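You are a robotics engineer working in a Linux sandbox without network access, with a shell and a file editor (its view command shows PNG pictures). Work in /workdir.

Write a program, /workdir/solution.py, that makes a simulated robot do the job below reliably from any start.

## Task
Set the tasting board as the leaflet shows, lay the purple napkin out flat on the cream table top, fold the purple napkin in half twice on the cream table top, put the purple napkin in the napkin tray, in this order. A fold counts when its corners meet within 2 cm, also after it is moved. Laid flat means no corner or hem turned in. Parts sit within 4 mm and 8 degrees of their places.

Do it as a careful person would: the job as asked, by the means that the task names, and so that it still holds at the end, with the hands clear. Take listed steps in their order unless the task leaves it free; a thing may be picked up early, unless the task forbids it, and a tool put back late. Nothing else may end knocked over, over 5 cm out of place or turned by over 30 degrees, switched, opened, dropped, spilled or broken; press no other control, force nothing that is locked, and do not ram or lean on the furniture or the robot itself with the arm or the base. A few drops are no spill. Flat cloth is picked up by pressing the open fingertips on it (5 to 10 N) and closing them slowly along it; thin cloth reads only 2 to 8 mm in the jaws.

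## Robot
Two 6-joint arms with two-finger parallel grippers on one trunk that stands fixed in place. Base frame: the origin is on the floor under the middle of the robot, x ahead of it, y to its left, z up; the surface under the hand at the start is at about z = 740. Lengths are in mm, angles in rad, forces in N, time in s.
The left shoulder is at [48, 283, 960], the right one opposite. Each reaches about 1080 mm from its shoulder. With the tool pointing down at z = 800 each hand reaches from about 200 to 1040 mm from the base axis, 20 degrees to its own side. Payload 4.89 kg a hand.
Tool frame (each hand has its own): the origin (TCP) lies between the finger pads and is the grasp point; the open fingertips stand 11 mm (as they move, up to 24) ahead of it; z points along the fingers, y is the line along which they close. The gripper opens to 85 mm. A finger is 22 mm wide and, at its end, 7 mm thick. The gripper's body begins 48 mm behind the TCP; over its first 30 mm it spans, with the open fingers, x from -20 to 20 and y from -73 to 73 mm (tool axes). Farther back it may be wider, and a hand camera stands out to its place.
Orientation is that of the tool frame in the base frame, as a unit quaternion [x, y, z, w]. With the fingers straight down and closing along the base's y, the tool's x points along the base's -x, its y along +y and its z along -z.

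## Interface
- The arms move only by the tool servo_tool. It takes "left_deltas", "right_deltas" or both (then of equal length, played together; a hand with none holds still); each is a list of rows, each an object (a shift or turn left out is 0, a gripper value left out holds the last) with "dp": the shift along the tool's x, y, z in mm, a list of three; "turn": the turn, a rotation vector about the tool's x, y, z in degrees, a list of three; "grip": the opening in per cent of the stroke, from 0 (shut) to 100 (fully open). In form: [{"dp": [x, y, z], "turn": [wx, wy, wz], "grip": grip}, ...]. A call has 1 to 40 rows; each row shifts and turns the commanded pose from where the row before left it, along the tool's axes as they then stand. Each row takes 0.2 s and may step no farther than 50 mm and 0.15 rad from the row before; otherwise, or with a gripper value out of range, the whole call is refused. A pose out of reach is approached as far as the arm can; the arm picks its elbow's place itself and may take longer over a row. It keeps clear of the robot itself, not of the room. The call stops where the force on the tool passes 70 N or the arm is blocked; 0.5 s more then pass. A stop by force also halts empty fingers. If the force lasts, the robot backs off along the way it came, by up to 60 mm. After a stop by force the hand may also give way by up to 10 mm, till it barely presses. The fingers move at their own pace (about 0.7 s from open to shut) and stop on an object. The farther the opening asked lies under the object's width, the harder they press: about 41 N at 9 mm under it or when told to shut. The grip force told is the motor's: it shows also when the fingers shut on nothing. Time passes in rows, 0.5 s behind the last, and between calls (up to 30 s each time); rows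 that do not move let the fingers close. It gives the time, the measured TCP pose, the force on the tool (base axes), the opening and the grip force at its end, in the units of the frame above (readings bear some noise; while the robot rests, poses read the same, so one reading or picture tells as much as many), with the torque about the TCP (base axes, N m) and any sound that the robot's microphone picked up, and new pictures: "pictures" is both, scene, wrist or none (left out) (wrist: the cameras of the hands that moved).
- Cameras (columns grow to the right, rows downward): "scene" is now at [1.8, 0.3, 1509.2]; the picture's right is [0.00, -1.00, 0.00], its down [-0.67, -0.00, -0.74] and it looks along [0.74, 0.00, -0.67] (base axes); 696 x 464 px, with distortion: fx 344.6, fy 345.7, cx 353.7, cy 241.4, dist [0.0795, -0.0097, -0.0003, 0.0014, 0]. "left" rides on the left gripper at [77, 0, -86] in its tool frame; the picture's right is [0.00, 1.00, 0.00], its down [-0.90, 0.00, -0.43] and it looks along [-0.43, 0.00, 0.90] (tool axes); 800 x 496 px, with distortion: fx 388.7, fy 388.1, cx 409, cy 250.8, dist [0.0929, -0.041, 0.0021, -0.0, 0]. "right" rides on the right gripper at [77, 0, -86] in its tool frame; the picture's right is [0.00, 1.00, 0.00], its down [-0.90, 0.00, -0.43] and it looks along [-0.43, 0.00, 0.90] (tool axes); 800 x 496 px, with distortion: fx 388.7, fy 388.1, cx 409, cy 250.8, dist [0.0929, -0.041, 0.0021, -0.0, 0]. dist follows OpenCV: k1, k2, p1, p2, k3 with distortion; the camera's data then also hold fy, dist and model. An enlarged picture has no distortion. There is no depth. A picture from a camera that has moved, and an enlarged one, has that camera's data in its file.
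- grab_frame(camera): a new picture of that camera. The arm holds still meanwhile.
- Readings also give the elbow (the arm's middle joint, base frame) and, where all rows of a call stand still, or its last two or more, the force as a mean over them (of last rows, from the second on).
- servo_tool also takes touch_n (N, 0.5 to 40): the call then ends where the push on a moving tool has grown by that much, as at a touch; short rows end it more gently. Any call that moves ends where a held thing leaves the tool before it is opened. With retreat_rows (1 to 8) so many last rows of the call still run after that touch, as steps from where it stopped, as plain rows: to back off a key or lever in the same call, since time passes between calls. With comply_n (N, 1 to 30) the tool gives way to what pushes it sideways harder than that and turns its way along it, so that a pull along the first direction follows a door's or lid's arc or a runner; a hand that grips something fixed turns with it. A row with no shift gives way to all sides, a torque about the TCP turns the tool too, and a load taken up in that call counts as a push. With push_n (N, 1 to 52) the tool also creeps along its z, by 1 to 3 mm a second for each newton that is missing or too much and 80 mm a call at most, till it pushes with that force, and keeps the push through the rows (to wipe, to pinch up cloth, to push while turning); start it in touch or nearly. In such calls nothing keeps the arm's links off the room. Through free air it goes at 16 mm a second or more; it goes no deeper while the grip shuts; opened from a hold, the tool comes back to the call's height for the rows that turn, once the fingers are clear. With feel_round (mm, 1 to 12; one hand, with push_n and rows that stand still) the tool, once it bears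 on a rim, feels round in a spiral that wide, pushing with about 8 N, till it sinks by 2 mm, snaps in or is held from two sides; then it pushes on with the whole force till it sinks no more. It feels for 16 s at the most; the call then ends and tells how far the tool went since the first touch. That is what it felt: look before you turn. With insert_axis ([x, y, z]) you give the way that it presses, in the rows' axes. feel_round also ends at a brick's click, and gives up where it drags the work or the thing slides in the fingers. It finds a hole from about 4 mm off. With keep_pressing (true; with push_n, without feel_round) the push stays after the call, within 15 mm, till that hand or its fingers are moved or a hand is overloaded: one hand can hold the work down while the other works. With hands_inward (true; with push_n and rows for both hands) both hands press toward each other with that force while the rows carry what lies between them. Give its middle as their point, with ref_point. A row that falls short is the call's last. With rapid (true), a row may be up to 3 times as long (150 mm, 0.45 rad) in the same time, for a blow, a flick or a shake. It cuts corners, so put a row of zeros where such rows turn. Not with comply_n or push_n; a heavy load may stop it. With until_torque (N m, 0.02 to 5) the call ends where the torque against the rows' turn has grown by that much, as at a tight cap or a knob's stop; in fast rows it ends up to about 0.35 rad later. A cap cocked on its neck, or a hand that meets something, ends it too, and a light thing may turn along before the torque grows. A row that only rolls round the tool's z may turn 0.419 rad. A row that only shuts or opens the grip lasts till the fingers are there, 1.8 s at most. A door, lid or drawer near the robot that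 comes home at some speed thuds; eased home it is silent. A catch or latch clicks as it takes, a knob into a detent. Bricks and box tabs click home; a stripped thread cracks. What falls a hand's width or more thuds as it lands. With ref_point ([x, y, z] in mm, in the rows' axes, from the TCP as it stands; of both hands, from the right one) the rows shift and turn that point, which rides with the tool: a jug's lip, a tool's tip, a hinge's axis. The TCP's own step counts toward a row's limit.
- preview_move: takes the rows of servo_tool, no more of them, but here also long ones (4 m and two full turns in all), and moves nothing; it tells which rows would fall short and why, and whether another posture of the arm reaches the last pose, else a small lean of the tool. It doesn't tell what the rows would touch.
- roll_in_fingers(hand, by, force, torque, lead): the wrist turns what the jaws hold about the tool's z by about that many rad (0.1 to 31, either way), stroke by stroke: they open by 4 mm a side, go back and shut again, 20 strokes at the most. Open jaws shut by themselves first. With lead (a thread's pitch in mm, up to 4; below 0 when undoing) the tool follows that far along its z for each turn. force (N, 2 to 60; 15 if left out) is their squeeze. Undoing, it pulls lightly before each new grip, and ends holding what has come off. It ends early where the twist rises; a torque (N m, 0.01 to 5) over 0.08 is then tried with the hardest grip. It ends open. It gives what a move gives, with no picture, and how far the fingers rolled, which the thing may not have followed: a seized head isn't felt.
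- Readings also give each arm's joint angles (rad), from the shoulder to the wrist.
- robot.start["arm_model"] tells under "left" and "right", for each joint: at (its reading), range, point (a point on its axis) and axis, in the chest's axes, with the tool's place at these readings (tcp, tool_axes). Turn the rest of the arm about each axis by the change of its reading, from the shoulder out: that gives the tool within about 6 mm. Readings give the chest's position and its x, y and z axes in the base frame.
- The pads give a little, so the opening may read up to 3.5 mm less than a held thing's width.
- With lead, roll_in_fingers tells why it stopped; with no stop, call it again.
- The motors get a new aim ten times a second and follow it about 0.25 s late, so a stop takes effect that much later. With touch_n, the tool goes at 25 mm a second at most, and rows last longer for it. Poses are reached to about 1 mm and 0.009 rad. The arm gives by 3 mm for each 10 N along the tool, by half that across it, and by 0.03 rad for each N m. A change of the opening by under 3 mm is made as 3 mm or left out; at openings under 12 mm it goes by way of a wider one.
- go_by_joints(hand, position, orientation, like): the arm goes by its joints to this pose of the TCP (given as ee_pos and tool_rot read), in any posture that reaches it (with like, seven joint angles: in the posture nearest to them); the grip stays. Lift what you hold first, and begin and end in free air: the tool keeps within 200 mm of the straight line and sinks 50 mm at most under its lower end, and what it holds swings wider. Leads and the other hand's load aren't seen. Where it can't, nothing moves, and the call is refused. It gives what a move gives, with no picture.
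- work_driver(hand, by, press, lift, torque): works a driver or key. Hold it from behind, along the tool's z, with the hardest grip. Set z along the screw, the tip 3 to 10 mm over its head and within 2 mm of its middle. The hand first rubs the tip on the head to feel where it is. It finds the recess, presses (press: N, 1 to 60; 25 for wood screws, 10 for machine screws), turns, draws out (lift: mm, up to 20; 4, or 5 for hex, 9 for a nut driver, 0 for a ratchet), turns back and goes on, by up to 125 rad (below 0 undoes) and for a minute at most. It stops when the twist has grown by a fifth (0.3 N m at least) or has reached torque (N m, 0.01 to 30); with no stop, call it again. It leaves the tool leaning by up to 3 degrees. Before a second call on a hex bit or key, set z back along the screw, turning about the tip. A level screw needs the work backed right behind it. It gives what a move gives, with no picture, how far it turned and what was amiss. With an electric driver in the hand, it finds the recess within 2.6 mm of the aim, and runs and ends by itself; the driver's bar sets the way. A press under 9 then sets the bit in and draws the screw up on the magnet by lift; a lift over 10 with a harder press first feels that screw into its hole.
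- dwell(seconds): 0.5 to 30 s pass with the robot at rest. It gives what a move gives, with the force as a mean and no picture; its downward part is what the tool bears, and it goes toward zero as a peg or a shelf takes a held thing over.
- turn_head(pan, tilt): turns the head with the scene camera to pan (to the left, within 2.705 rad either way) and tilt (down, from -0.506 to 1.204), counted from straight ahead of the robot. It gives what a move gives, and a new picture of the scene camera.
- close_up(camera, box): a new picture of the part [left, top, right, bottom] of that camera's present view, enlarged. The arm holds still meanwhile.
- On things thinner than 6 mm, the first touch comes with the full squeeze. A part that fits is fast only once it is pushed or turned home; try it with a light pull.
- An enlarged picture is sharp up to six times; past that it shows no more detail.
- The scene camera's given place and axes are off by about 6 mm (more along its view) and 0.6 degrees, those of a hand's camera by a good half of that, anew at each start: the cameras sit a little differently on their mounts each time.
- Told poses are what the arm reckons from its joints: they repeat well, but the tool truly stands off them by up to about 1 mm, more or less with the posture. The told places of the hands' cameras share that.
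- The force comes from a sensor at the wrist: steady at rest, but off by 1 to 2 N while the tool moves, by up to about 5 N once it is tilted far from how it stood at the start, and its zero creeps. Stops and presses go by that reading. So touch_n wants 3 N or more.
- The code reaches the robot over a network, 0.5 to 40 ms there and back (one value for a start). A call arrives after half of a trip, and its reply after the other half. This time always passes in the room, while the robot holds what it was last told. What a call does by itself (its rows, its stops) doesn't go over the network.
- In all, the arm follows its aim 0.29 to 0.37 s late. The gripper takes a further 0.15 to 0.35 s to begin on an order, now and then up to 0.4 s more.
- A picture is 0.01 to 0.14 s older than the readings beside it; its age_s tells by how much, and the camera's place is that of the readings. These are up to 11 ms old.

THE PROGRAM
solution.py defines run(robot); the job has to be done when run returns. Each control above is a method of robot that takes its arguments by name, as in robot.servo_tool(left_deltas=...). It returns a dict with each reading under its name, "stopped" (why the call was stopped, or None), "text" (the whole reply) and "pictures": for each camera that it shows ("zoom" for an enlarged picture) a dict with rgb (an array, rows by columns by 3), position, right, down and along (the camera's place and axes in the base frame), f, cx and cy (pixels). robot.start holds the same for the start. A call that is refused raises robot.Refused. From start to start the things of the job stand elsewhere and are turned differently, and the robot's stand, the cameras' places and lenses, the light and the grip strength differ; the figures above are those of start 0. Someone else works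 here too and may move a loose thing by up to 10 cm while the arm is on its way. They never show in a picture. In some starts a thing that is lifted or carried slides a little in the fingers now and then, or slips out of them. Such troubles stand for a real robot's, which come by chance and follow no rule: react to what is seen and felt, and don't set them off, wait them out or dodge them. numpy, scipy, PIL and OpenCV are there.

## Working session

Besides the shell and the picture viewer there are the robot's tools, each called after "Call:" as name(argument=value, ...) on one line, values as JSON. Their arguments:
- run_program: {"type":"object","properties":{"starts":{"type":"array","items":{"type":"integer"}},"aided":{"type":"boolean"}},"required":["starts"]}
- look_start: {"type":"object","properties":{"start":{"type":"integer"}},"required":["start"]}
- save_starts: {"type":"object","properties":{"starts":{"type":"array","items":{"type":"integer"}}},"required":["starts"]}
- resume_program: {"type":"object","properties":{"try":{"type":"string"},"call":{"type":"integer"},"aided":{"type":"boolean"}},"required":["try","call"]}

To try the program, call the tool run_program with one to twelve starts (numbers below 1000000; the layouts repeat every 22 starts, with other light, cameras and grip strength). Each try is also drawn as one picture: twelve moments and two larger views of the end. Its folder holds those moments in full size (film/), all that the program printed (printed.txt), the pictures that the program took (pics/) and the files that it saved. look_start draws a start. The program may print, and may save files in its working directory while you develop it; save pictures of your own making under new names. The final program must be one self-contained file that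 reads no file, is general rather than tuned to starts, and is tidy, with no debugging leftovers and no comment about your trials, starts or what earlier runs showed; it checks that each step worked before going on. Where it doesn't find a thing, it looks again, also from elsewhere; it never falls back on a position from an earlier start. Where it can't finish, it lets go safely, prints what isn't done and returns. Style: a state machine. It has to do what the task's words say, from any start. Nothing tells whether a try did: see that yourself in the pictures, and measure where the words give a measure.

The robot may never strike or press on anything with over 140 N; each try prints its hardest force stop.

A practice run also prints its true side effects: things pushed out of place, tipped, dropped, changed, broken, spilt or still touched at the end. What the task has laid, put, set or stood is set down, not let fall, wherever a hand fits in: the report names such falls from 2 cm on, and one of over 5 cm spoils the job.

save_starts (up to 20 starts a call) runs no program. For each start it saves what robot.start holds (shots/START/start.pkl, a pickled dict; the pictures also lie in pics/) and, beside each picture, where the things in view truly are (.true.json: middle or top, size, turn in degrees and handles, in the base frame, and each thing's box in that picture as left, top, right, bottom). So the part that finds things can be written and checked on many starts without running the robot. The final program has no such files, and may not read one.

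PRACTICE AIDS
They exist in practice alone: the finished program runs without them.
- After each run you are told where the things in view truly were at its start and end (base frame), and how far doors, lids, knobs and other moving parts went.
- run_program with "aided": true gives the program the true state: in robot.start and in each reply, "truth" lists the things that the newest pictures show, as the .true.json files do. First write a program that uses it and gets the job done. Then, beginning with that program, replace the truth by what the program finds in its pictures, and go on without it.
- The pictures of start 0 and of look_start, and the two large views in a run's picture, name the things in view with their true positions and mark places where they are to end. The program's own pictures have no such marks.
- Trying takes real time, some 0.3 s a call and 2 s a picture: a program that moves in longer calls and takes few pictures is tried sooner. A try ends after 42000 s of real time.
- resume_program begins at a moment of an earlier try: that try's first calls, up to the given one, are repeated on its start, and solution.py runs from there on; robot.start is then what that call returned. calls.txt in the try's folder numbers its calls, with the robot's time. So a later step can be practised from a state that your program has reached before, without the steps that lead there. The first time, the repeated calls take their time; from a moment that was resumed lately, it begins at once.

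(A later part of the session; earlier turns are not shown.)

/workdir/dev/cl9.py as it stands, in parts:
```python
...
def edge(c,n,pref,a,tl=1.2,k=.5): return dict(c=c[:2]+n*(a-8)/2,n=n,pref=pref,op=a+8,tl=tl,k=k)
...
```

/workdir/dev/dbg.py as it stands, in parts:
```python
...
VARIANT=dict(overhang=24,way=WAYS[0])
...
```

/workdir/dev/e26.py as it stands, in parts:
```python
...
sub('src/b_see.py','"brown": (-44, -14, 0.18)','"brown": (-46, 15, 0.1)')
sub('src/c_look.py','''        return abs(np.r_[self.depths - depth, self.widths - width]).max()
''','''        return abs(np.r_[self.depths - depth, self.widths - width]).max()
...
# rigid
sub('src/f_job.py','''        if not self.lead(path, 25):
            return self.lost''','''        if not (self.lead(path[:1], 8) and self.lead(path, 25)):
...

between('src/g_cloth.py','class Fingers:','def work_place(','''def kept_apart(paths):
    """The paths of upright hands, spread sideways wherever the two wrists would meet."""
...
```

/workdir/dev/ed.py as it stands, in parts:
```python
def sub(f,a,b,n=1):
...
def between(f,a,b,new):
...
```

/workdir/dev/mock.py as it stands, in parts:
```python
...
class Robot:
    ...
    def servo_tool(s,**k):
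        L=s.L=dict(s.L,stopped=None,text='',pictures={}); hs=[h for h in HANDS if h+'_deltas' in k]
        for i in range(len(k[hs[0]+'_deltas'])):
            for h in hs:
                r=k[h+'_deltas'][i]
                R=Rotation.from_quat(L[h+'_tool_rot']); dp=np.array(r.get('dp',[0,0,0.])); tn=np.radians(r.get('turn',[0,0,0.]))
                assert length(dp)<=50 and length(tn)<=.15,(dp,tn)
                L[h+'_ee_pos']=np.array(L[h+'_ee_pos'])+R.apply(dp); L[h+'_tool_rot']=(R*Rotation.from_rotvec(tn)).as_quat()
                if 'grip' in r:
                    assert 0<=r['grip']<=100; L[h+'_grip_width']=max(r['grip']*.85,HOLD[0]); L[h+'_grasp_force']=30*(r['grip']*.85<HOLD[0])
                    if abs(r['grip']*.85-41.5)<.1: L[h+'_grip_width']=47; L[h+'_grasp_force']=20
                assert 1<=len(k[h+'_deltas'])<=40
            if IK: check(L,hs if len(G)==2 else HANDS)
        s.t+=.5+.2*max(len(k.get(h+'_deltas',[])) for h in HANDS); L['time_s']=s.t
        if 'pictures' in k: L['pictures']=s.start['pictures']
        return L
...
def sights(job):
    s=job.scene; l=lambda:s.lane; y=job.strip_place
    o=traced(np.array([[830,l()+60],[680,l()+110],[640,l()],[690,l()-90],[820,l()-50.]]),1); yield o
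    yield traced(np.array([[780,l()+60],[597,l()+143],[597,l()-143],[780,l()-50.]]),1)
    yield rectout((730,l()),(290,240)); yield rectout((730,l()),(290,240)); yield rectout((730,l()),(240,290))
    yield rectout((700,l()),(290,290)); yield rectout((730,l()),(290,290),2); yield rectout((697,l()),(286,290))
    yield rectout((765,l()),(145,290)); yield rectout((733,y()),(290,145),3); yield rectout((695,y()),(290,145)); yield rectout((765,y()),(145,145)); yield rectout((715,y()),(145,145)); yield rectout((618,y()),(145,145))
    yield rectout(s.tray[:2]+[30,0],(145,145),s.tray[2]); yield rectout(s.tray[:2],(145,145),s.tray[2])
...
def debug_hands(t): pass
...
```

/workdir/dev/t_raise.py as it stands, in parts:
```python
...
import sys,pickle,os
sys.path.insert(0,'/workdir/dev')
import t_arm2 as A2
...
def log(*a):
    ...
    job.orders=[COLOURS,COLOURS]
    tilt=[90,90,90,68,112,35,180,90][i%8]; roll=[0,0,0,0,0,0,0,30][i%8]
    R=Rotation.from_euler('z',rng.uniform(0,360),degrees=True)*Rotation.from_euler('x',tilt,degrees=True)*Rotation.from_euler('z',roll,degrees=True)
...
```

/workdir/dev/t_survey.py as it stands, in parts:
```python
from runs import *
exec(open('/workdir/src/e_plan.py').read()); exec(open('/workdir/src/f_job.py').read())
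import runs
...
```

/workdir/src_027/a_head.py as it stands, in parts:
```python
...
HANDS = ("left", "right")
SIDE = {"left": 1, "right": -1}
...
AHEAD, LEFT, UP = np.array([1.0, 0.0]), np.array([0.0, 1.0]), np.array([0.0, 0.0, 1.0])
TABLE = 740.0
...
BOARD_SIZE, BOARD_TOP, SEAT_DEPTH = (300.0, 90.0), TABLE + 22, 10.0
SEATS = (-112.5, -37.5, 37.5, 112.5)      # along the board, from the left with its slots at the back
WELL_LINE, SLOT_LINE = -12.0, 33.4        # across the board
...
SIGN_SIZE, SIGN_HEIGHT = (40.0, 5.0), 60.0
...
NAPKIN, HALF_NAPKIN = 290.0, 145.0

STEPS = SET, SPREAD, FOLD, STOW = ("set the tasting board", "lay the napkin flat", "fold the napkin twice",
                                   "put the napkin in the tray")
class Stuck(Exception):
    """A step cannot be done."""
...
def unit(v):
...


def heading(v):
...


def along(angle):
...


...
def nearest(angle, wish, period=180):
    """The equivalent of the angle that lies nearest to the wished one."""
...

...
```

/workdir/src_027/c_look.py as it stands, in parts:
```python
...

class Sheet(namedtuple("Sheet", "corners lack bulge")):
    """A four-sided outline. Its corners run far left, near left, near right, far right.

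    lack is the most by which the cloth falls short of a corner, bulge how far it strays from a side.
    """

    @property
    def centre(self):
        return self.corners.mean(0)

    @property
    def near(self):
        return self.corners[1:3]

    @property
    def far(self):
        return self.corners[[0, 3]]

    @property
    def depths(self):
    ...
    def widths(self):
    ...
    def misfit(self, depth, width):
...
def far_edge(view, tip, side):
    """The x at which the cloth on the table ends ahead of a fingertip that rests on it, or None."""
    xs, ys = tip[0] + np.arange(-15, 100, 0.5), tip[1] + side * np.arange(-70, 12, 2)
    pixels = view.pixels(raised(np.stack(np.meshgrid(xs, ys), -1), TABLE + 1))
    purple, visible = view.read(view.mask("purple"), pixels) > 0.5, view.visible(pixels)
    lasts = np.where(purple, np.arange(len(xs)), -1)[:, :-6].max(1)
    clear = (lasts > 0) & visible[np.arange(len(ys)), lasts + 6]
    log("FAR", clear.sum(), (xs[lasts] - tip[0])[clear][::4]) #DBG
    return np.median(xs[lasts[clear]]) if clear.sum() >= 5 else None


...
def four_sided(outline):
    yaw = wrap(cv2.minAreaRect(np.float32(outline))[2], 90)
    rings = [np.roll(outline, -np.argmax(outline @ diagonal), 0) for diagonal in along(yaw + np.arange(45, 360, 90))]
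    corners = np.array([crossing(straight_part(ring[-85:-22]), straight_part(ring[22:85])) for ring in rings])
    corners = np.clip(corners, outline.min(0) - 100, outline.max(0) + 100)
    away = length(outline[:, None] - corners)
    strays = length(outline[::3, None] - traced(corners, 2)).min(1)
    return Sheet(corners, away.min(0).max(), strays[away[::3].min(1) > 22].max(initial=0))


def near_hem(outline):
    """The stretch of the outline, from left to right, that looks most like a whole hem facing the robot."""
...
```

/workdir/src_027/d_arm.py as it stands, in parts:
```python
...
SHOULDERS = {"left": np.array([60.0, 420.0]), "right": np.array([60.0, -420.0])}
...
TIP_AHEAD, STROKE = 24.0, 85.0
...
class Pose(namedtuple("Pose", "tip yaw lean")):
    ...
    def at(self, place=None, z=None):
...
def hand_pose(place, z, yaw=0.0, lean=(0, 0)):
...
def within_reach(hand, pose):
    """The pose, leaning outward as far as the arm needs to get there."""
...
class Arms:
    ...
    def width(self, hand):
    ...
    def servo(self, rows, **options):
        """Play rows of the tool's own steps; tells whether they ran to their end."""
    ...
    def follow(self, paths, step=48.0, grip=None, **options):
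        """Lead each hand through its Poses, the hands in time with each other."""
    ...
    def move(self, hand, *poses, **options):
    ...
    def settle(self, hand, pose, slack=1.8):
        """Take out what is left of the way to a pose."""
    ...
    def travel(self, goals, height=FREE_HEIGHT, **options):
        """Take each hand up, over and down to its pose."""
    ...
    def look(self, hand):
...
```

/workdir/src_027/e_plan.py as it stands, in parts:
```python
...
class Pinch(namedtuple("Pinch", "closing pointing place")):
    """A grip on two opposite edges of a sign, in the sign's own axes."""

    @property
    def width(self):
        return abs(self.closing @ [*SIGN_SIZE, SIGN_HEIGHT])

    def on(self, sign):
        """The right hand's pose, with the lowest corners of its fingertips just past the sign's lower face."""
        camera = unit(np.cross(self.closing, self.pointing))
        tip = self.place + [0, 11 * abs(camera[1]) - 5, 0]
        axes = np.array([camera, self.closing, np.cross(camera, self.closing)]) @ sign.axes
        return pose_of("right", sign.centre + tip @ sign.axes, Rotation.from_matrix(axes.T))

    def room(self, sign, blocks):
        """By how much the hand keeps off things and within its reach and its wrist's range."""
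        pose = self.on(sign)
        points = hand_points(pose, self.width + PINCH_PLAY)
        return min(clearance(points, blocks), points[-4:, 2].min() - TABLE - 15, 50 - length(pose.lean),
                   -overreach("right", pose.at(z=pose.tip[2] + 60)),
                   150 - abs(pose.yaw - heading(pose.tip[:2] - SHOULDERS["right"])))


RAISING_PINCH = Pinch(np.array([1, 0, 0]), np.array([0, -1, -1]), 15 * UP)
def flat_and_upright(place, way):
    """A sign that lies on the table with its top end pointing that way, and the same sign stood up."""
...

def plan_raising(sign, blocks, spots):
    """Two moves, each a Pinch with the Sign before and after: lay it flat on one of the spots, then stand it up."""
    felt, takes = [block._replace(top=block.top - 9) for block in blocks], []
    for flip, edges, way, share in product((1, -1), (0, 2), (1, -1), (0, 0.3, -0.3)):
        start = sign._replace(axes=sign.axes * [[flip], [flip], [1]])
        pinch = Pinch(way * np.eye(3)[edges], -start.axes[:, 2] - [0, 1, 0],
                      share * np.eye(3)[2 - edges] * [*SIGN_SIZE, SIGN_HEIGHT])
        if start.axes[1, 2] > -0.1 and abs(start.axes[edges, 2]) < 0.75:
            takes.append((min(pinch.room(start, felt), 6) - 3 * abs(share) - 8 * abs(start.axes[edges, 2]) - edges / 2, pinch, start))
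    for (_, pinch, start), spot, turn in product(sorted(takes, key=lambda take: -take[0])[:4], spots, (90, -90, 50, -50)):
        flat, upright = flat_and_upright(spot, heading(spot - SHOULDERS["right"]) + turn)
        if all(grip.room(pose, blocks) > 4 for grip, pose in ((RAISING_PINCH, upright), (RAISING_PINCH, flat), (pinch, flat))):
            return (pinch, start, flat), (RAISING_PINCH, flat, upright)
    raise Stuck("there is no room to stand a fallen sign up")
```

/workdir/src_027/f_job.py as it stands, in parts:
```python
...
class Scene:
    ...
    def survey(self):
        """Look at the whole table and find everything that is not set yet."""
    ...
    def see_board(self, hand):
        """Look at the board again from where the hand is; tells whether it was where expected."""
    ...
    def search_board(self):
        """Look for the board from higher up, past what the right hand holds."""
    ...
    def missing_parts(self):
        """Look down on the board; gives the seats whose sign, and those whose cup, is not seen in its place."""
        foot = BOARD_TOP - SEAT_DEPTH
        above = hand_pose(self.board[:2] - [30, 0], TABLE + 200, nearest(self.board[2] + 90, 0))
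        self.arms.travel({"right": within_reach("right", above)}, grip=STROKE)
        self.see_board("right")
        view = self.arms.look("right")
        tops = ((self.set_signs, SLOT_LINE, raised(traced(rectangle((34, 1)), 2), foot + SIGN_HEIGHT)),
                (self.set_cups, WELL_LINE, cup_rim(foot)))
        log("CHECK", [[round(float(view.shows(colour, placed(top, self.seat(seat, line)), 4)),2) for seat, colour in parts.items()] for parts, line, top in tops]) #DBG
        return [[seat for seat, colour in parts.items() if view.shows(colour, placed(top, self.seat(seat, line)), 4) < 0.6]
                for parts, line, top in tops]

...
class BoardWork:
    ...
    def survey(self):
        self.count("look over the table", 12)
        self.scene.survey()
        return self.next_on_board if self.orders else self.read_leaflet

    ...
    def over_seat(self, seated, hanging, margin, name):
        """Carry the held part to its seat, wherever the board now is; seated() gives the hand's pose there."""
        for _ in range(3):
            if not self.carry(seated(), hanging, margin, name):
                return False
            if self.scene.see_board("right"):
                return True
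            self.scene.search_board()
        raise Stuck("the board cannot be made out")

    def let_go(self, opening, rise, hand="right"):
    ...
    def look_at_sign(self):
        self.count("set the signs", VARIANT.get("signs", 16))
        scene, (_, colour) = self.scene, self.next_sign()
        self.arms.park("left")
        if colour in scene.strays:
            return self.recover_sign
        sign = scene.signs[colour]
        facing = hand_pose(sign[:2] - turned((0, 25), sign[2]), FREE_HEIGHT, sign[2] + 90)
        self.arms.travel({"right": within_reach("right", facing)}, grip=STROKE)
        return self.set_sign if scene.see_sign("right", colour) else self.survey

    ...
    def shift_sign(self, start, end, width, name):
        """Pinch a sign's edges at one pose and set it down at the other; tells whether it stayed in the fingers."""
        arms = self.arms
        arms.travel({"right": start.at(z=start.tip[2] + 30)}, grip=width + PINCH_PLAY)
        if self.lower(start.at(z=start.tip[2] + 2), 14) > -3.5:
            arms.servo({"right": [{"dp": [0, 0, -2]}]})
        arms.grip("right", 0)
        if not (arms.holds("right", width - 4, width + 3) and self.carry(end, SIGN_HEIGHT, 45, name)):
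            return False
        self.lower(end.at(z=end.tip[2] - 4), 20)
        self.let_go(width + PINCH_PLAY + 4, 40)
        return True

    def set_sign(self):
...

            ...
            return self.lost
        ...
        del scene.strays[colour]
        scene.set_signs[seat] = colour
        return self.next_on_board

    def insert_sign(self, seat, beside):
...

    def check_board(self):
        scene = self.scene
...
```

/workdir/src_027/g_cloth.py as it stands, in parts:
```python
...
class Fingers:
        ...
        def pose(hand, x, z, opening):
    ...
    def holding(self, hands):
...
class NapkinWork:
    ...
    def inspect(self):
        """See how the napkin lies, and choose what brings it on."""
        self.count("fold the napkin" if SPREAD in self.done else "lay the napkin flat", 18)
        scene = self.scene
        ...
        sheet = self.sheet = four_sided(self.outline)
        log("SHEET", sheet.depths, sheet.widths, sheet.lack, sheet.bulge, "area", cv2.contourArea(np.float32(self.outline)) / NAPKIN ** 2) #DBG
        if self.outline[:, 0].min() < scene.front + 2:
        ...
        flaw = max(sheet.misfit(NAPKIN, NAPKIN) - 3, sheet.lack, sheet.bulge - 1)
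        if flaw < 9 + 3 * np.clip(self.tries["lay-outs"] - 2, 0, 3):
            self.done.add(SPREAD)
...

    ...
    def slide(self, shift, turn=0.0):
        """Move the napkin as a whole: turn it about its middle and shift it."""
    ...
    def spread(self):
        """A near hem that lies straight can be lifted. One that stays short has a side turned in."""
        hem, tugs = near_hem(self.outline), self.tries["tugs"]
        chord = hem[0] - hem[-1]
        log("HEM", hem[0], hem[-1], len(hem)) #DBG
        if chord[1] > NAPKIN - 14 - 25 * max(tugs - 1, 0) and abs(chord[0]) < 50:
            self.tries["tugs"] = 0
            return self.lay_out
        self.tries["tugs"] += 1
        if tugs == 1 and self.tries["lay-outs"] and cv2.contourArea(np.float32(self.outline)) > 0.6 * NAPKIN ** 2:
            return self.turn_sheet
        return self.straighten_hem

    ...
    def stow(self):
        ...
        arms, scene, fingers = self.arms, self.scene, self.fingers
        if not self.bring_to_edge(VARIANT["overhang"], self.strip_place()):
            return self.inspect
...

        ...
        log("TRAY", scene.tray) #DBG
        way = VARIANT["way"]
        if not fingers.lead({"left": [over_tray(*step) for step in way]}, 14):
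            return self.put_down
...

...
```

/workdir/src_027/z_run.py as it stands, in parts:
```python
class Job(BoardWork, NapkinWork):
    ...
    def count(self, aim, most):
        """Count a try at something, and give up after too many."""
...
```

```bash
cd /workdir; cat > /tmp/e.py <<'E'
import sys; sys.path.insert(0,'/workdir/dev')
from ed import *
sub('src/e_plan.py','''    """A grip on two opposite edges of a sign, in the sign's own axes."""''','''    """A grip on two opposite sides of a sign, in the sign's own axes."""''')
sub('src/e_plan.py','''        """The right hand's pose, with the lowest corners of its fingertips just past the sign's lower face."""
        camera = unit(np.cross(self.closing, self.pointing))
        tip = self.place + [0, 11 * abs(camera[1]) - 5, 0]
''','''        """The right hand's pose. On edges, the lowest corners of its fingertips reach just past the sign's lower face."""
        camera = unit(np.cross(self.closing, self.pointing))
        tip = self.place + [0, 0 if self.closing[1] else 11 * abs(camera[1]) - 5, 0]
''')
between('src/e_plan.py','def plan_raising',None,'''def edge_pinches(sign):
    """Grips by which a sign can be laid flat, each with its drawback and the Sign with its upper face counted as such."""
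    for flip, edges, way, share in product((1, -1), (0, 2), (1, -1), (0, 0.3, -0.3)):
        start = sign._replace(axes=sign.axes * [[flip], [flip], [1]])
        if start.axes[1, 2] > -0.1 and abs(start.axes[edges, 2]) < 0.75:
            place = share * np.eye(3)[2 - edges] * [*SIGN_SIZE, SIGN_HEIGHT]
            yield (3 + 3 * abs(share) + 8 * abs(start.axes[edges, 2]) + edges / 2,
                   Pinch(way * np.eye(3)[edges], -start.axes[:, 2] - [0, 1, 0], place), start)


def face_pinches(sign):
    """The same for grips by which a sign that stands on its foot or on a long side can be set upright."""
    pointing = -unit(sign.axes[:, 2] * [1, 0, 1] + UP)
    if abs(sign.axes[1, 2]) < 0.3 and sign.axes[2, 2] > -0.3:
        for way, back in product((1, -1), (0, 7, 14)):
            yield back / 7, Pinch(way * np.eye(3)[1], pointing, -back * pointing), sign


def plan_raising(sign, blocks, spots):
    """The moves, each a Pinch with the Sign before and after, that stand a sign up on one of the spots."""
    felt = [block._replace(top=block.top - 9) for block in blocks]
    takes = sorted([*face_pinches(sign), *edge_pinches(sign)], key=lambda take: take[0] - min(take[1].room(take[2], felt), 6))
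    for (_, pinch, start), spot, turn in product(takes[:6], spots, (90, -90, 50, -50, 0, 180)):
        flat, upright = flat_and_upright(spot, heading(spot - SHOULDERS["right"]) + turn)
        moves = [(pinch, start, upright)] if pinch.closing[1] else [(pinch, start, flat), (RAISING_PINCH, flat, upright)]
        ends = [(grip, after) for grip, _, after in moves] + [(grip, before) for grip, before, _ in moves[1:]]
        if all(grip.room(pose, blocks) > 4 for grip, pose in ends):
            return moves
    raise Stuck("there is no room to stand a fallen sign up")
''')
sub('src/f_job.py','self.count("look over the table", 12)','self.count("look over the table", 30)')
sub('src/f_job.py','VARIANT.get("signs", 16)','30')
sub('src/f_job.py','"""Pinch a sign\'s edges at one pose','"""Pinch a sign at one pose')
sub('src/f_job.py','''        scene.set_signs[seat] = colour
        return self.next_on_board
''','''        scene.set_signs[seat] = colour
        return self.look_at_sign if len(scene.set_signs) < len(SEATS) else self.check_board
''')
between('src/f_job.py','    def check_board',None,'''    def straighten_sign(self, seat):
        """Shut the fingers on the top of a sign that may lean in its slot."""
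        slot = self.scene.seat(seat, SLOT_LINE)
        grip = hand_pose(slot[:2], BOARD_TOP - SEAT_DEPTH + SIGN_HEIGHT - 16, nearest(slot[2], -80))
        above = grip.at(z=grip.tip[2] + 25)
        self.arms.travel({"right": above}, grip=32)
        self.arms.settle("right", above, 0.4)
        if self.arms.move("right", grip, touch_n=4):
            self.arms.grip("right", 0)
        self.let_go(24, 30)

    def check_board(self):
        """See that what has been set so far is in its place."""
        scene = self.scene
        signs, cups = scene.missing_parts()
        if signs:
            for seat in signs:
                self.straighten_sign(seat)
            signs, cups = scene.missing_parts()
        if signs or cups:
            self.count("set the board", 5)
            for parts, seats in ((scene.set_signs, signs), (scene.set_cups, cups)):
                for seat in seats:
                    del parts[seat]
            return self.survey
        if len(scene.set_cups) < len(SEATS):
            return self.set_cup
        self.done.add(SET)
        scene.survey()
        return self.make_room
''')
sub('src/f_job.py','''        above = hand_pose(self.board[:2] - [30, 0], TABLE + 200, nearest(self.board[2] + 90, 0))
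        self.arms.travel({"right": within_reach("right", above)}, grip=STROKE)
        self.see_board("right")
        view = self.arms.look("right")
''','''        for _ in range(3):
            above = hand_pose(self.board[:2] - [30, 0], TABLE + 200, nearest(self.board[2] + 90, 0))
            self.arms.travel({"right": within_reach("right", above)}, grip=STROKE)
            if self.see_board("right"):
                break
            self.search_board()
        view = self.arms.look("right")
''')
sub('src/g_cloth.py','VARIANT["overhang"]','24')
sub('src/g_cloth.py','''        way = VARIANT["way"]
''','''        way = ((-112, 175, 10), (-100, 132, 12), (-45, 88, 20), (5, 48, 27), (33, 22, 30), (42, 9, 30))
''')
sub('src/g_cloth.py','''        """A near hem that lies straight can be lifted. One that stays short has a side turned in."""
        hem, tugs = near_hem(self.outline), self.tries["tugs"]
        chord = hem[0] - hem[-1]
        log("HEM", hem[0], hem[-1], len(hem)) #DBG
''','''        """A near hem that lies straight can be lifted. One that stays short has a side turned in.

        A tip that stays turned in has to lie at the far side, so that the table's edge combs it out.
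        """
        hem, tugs, sheet = near_hem(self.outline), self.tries["tugs"], self.sheet
        chord = hem[0] - hem[-1]
        log("HEM", hem[0], hem[-1], len(hem)) #DBG
        if self.tries["lay-outs"] > 1 and tugs < 2 and sheet.misfit(NAPKIN, NAPKIN) < 12 and sheet.lacks[1:3].max() > 9:
            self.tries["tugs"] += 1
            return self.turn_sheet
''')
sub('src/g_cloth.py','np.clip(self.tries["lay-outs"] - 2, 0, 3)','np.clip(self.tries["lay-outs"] - 4, 0, 3)')
sub('src/g_cloth.py','"lay the napkin flat", 18)','"lay the napkin flat", 26)')
sub('src/c_look.py','"corners lack bulge"','"corners lacks bulge"')
sub('src/c_look.py','lack is the most by which the cloth falls short of a corner, bulge how far it strays from a side.','lacks tells by how much the cloth falls short of each corner, bulge how far it strays from a side.')
sub('src/c_look.py','''    @property
    def centre(self):''','''    @property
    def lack(self):
        return self.lacks.max()

    @property
    def centre(self):''')
sub('src/c_look.py','away.min(0).max(), strays','away.min(0), strays')
sub('src/c_look.py','clear.sum() >= 5','clear.sum() >= 3')
sub('src/g_cloth.py','sheet.widths, sheet.lack, sheet.bulge, "area"','sheet.widths, sheet.lack, sheet.bulge, sheet.lacks, "area"')
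E
python3 /tmp/e.py; sed -i 's/tilt=\[90,90,90,68,112,35,180,90\]\[i%8\]; roll=\[0,0,0,0,0,0,0,30\]\[i%8\]/tilt=[90,10,0,68,112,35,180,90][i%8]; roll=[0,0,0,0,0,0,0,30][i%8]; side=[0,90,-90,0,0,0,0,0][i%8]/; s/\*Rotation.from_euler(.z.,roll,degrees=True)/&*Rotation.from_euler("y",side,degrees=True)/' dev/t_raise.py; cat dev/build.sh; dev/build.sh dev/x6.py; cd dev; python3 t_raise.py 3 2>&1 | tail -60
```

```text
#!/bin/bash
# build.sh [experiment files...] ; no argument: the final program
cd /workdir
if [ $# -eq 0 ]; then cat src/*.py | grep -v '#DBG' > solution.py; else cat src/*.py dev/dbg.py "$@" > solution.py; fi
python3 -m py_compile solution.py && wc -l solution.py
2220 solution.py
90 0 False look_at_sign {'wrist': 780, 'elbow': 536, 'limit': 30, 'cost': 0, 'joint': ('right', 3)} 1.4
      [715, -327, 738] -95 [0, 0] -> [768, -479, 738] -45 [0, 0] 60.0
      [787, -477, 745] 45 [-32, -32] -> [774, -490, 785] 45 [32, 32] 40.0
0 0 False look_at_sign {'wrist': 828, 'elbow': 536, 'limit': 20, 'cost': 0, 'joint': ('right', 3)} 0.8
      [777, -387, 760] -39 [-35, 28] -> [788, -428, 770] -141 [-35, -29] 5.0
68 0 False look_at_sign {'wrist': 575, 'elbow': 498, 'limit': 35, 'cost': 0, 'joint': ('right', 5)} 1.4
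      [802, -250, 758] -106 [-3, -11] -> [773, -278, 740] 100 [2, -11] 40.0
      [773, -281, 745] 100 [8, -44] -> [776, -299, 785] 100 [-8, 44] 40.0
112 0 False look_at_sign {'wrist': 819, 'elbow': 536, 'limit': 35, 'cost': 0, 'joint': ('right', 5)} 1.3
      [716, -526, 749] 1 [0, 22] -> [776, -524, 738] -8 [0, 0] 60.0
      [774, -539, 745] -98 [6, 45] -> [776, -521, 785] -98 [-6, -45] 40.0
35 0 False look_at_sign {'wrist': 614, 'elbow': 516, 'limit': 35, 'cost': 0, 'joint': ('right', 5)} 1.2
      [720, -362, 766] -79 [5, -27] -> [764, -320, 743] -82 [-4, 27] 40.0
      [766, -335, 745] -82 [-6, 45] -> [764, -317, 785] -82 [6, -45] 40.0
90 0 False look_at_sign {'wrist': 835, 'elbow': 536, 'limit': 35, 'cost': 0, 'joint': ('right', 5)} 1.6
      [716, -449, 738] -33 [0, 0] -> [824, -548, 738] 80 [0, 0] 40.0
      [822, -563, 745] -100 [7, 44] -> [824, -545, 785] -100 [-7, -44] 40.0
10 0 False look_at_sign {'wrist': 835, 'elbow': 536, 'limit': 12, 'cost': 0, 'joint': ('right', 6)} 0.7
      [760, -484, 760] -40 [-28, 37] -> [776, -488, 770] 135 [-31, 32] 5.0
112 0 False look_at_sign {'wrist': 835, 'elbow': 536, 'limit': 35, 'cost': 0, 'joint': ('right', 5)} 1.1
      [762, -557, 751] 9 [-11, -2] -> [776, -560, 740] 79 [2, 11] 40.0
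      [779, -545, 745] 79 [-9, -44] -> [775, -563, 785] 79 [9, 44] 40.0
35 0 False look_at_sign {'wrist': 835, 'elbow': 536, 'limit': 35, 'cost': 0, 'joint': ('right', 5)} 1.2
      [721, -580, 766] -25 [25, -12] -> [776, -584, 743] 77 [-6, -27] 40.0
      [779, -569, 745] 77 [-10, -44] -> [775, -587, 785] 77 [10, 44] 40.0
0 0 False look_at_sign {'wrist': 771, 'elbow': 536, 'limit': 47, 'cost': 0, 'joint': ('right', 3)} 0.9
      [740, -389, 760] -119 [22, 39] -> [752, -272, 770] 12 [44, 9] 5.0
68 0 False look_at_sign {'wrist': 819, 'elbow': 536, 'limit': 35, 'cost': 0, 'joint': ('right', 5)} 1.3
      [781, -522, 751] 98 [-2, 11] -> [776, -524, 740] -98 [2, 11] 40.0
      [774, -539, 745] -98 [6, 45] -> [776, -521, 785] -98 [-6, -45] 40.0
```

```bash
cd /workdir; cat > dev/x7.py <<'E'

def scoop_v(self, front, ys, top, wipe=0, low=0):
    self.splay = np.clip((300 - ys["left"] + ys["right"] + 2*wipe - 0.6 * abs(ys["left"] + ys["right"])) / 12, 0, 12)
    def pose(hand, x, z, opening, inset):
        lean = 65 - max(SIDE[hand] * ys[hand] - 240, 0) / 10 - 0.3 * max(-16 - x, 0)
        ahead, up = along(lean) * opening / 2
        place = np.array([front + x - 11 * along(self.splay)[1], ys[hand]-SIDE[hand]*inset]) + ahead * along(-SIDE[hand] * self.splay)
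        return self.pointing(hand, place, TABLE + z + up, lean)
    def go(way, opening, step, inset=0):
        return self.arms.follow({hand: [pose(hand, x, z, opening, inset) for x, z in way] for hand in ys}, step, opening)
    wide, narrow, x = top - TABLE + 32, max(top - TABLE + 4, 14), -self.TIP_BACK
    self.arms.travel({hand: pose(hand, -10, 110, wide, wipe) for hand in ys}, grip=wide)
    if not (go([(-52, 30), (-48, -27), (-16, -32)], wide, 35, wipe) and go([(x - 1, -32)], wide, 6, wipe)):
        return False
    for z, share in ((-20, 0.3), (-10-low/2, 0.7), (-1-low, 1.0)):
        go([(x - 1, z)], wide + (narrow - wide) * share, 5, wipe)
    if wipe: go([(x - 1, -1)], narrow, 8, 0)
    go([(x-low/6, 4-low)] * 5, 0, 5)
    for _ in range(2):
        if max(self.arms.width(hand) for hand in ys) > 8:
            self.arms.servo({hand: [{"grip": 0}] for hand in ys})
    return self.holding(ys)

TRIALS=[('A',20,0,0),('B',16,0,0),('C',13,0,0),('D',20,45,0),('E',20,0,7)]
def debug_start(job,state):
    k=int(round(SPY.start['pictures']['scene']['f']*10)); todo=[TRIALS[(k+i)%5] for i in range(5)]; final=(20,16,13)[k//5%3]
    log('VAR',final); print(final)
    fold_once=job.fold_once; edge=job.bring_to_edge
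    def trial():
        if not todo:
            job.bring_to_edge=lambda o,y: edge(final,y)
            try: return fold_once()
            finally: job.bring_to_edge=edge
        name,o,wipe,low=todo.pop(0); job.tries['fold the napkin']=0
        scene,fingers,arms=job.scene,job.fingers,job.arms
        log('TRIAL',name)
        if not edge(o,scene.lane): return job.inspect
        near=job.sheet.near
        ys = {hand: near[:, 1].mean() + SIDE[hand] * max(job.sheet.widths[1] / 2 - 17, 58) for hand in HANDS}
        held=scoop_v(fingers,scene.front,ys,TABLE+6,wipe,low); debug_hands('tried'); log('HELD',held,[arms.width(h) for h in HANDS])
        if held and name in 'AC':
            P={h:arms.pose(h) for h in HANDS}; up={h:p.at(p.tip[:2]+4*AHEAD,p.tip[2]+20) for h,p in P.items()}
            arms.follow({h:[p]*3 for h,p in up.items()},10)
            for d in (2,4,6,8):
                arms.follow({h:[p.at(p.tip[:2]+SIDE[h]*d*LEFT)]*3 for h,p in up.items()},10)
                log('TENSION',d,round(arms.pose('left').tip[1]-arms.pose('right').tip[1],1),arms.reading['left_force'],arms.reading['right_force'])
                if abs(arms.reading['left_force'][1]-arms.reading['right_force'][1])>12: break
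            debug_hands('taut')
            arms.follow({h:[p] for h,p in P.items()},8)
        fingers.let_go(HANDS,-AHEAD,12)
        job.slide((o+15)*AHEAD)
        return job.inspect
    job.fold_once=trial
    return state
E
dev/build.sh dev/x7.py; cd dev; python3 mock.py 30 0 2>&1 | tail -40
```

```text
2245 solution.py
STATE draw_back
STATE inspect
SHEET [290. 290.] [290. 290.] 0.0 1.0 [0. 0. 0. 0.] area 1.0
STATE fold_once
EDGE [-35.  -0.] -2.0
EDGE [-0. -0.] -0.0
DRAG [20 15] far [840. 840.] depth [16.3 16.3]
DRAG [0 0] far [860. 855.] depth [16.3 16.3]
STATE inspect
SHEET [145. 145.] [290. 290.] 0.0 0.99 [0. 0. 0. 0.] area 0.5
STATE turn_strip
STATE inspect
SHEET [290. 290.] [145. 145.] 0.0 0.99 [0. 0. 0. 0.] area 0.5
STATE fold_again
EDGE [-38.   0.] -3.0
EDGE [-0.  0.] 0.0
DRAG [0 0] far [840. 840.] depth [15.4 15.4]
STATE inspect
SHEET [145. 145.] [145. 145.] 0.0 0.99 [0. 0. 0. 0.] area 0.25
STATE turn_square
STATE inspect
SHEET [145. 145.] [145. 145.] 0.0 0.99 [0. 0. 0. 0.] area 0.25
STATE stow
EDGE [-96.5   0. ] 0.0
EDGE [0.5 0. ] 0.0
TRAY [828. 239. -73.]
STATE check_tray
STOWED [145. 145.] [145. 145.] 0.0 0.99 [ 8.8 28.7] -3.81
STATE tidy_up
END 2.24
All done.
543.1999999999998
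```

```bash
cd /workdir/dev; sed 's/^def debug_start(job,state):/_ds=debug_start\ndef debug_start(job,state):\n    _ds(job,state)/; s/^    yield rectout((700,l()),(290,290)); yield rectout((730,l()),(290,290),2); yield rectout((697,l()),(286,290))/    for o_ in (20,16,13,20,20,16): yield rectout((730,l()),(290,290),2); yield rectout((698,l()),(290,290))/' mock.py > /tmp/mock7.py; python3 /tmp/mock7.py 90 0 ik 2>&1 | tail -75
```

```text
EDGE [ 4. -0.] -0.0
HELD True [2, 2]
TENSION 2 260.0 [0.0, 0.0, 0.0] [0.0, 0.0, 0.0]
TENSION 4 264.0 [0.0, 0.0, 0.0] [0.0, 0.0, 0.0]
TENSION 6 268.0 [0.0, 0.0, 0.0] [0.0, 0.0, 0.0]
TENSION 8 272.0 [0.0, 0.0, 0.0] [0.0, 0.0, 0.0]
STATE inspect
SHEET [290. 290.] [290. 290.] 0.0 1.0 [0. 0. 0. 0.] area 1.0
STATE trial
TRIAL D
EDGE [-35.  -0.] -2.0
EDGE [-3. -0.] -0.0
HELD True [2, 2]
STATE inspect
SHEET [290. 290.] [290. 290.] 0.0 1.0 [0. 0. 0. 0.] area 1.0
STATE trial
TRIAL E
EDGE [-35.  -0.] -2.0
EDGE [-3. -0.] -0.0
HELD True [2, 2]
STATE inspect
SHEET [290. 290.] [290. 290.] 0.0 1.0 [0. 0. 0. 0.] area 1.0
STATE trial
TRIAL A
EDGE [-35.  -0.] -2.0
EDGE [-3. -0.] -0.0
HELD True [2, 2]
TENSION 2 260.0 [0.0, 0.0, 0.0] [0.0, 0.0, 0.0]
TENSION 4 264.0 [0.0, 0.0, 0.0] [0.0, 0.0, 0.0]
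TENSION 6 268.0 [0.0, 0.0, 0.0] [0.0, 0.0, 0.0]
TENSION 8 272.0 [0.0, 0.0, 0.0] [0.0, 0.0, 0.0]
STATE inspect
SHEET [290. 290.] [290. 290.] 0.0 1.0 [0. 0. 0. 0.] area 1.0
STATE trial
EDGE [-28.  -0.] -2.0
EDGE [ 4. -0.] -0.0
DRAG [20 15] far [843. 843.] depth [13.3 13.3]
DRAG [0 0] far [863. 858.] depth [13.3 13.3]
STATE inspect
SHEET [145. 145.] [290. 290.] 0.0 0.99 [0. 0. 0. 0.] area 0.5
STATE turn_strip
STATE inspect
SHEET [290. 290.] [145. 145.] 0.0 0.99 [0. 0. 0. 0.] area 0.5
STATE fold_again
EDGE [-38.   0.] -3.0
EDGE [-0.  0.] 0.0
DRAG [0 0] far [840. 840.] depth [15.4 15.4]
STATE inspect
SHEET [145. 145.] [145. 145.] 0.0 0.99 [0. 0. 0. 0.] area 0.25
STATE turn_square
STATE inspect
SHEET [145. 145.] [145. 145.] 0.0 0.99 [0. 0. 0. 0.] area 0.25
STATE stow
EDGE [-96.5   0. ] 0.0
EDGE [0.5 0. ] 0.0
TRAY [828. 239. -73.]
STATE check_tray
STOWED [145. 145.] [145. 145.] 0.0 0.99 [ 8.8 28.7] -3.81
STATE tidy_up
END 32.39
13
Not done: set the tasting board
573.6999999999995
0 make_room {'wrist': 633, 'elbow': 518, 'limit': 58, 'cost': 0, 'joint': ('right', 3)}
0 inspect {'wrist': 134, 'elbow': 277, 'limit': 19, 'cost': 0, 'joint': ('left', 3)}
0 straighten_hem {'wrist': 176, 'elbow': 348, 'limit': 49, 'cost': 0, 'joint': ('left', 3)}
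0 lay_out {'wrist': 226, 'elbow': 196, 'limit': 19, 'cost': 0, 'joint': ('right', 3)}
0 turn_sheet {'wrist': 166, 'elbow': 344, 'limit': 49, 'cost': 0, 'joint': ('left', 3)}
0 trial {'wrist': 190, 'elbow': 181, 'limit': 13, 'cost': 0, 'joint': ('left', 4)}
0 turn_strip {'wrist': 134, 'elbow': 269, 'limit': 45, 'cost': 0, 'joint': ('right', 3)}
0 fold_again {'wrist': 116, 'elbow': 191, 'limit': 16, 'cost': 0, 'joint': ('right', 4)}
0 turn_square {'wrist': 430, 'elbow': 442, 'limit': 38, 'cost': 0, 'joint': ('left', 3)}
0 stow {'wrist': 385, 'elbow': 287, 'limit': 38, 'cost': 0, 'joint': ('left', 5)}
0 check_tray {'wrist': 473, 'elbow': 452, 'limit': 49, 'cost': 0, 'joint': ('left', 3)}
0 tidy_up {'wrist': 473, 'elbow': 452, 'limit': 49, 'cost': 0, 'joint': ('left', 3)}
```

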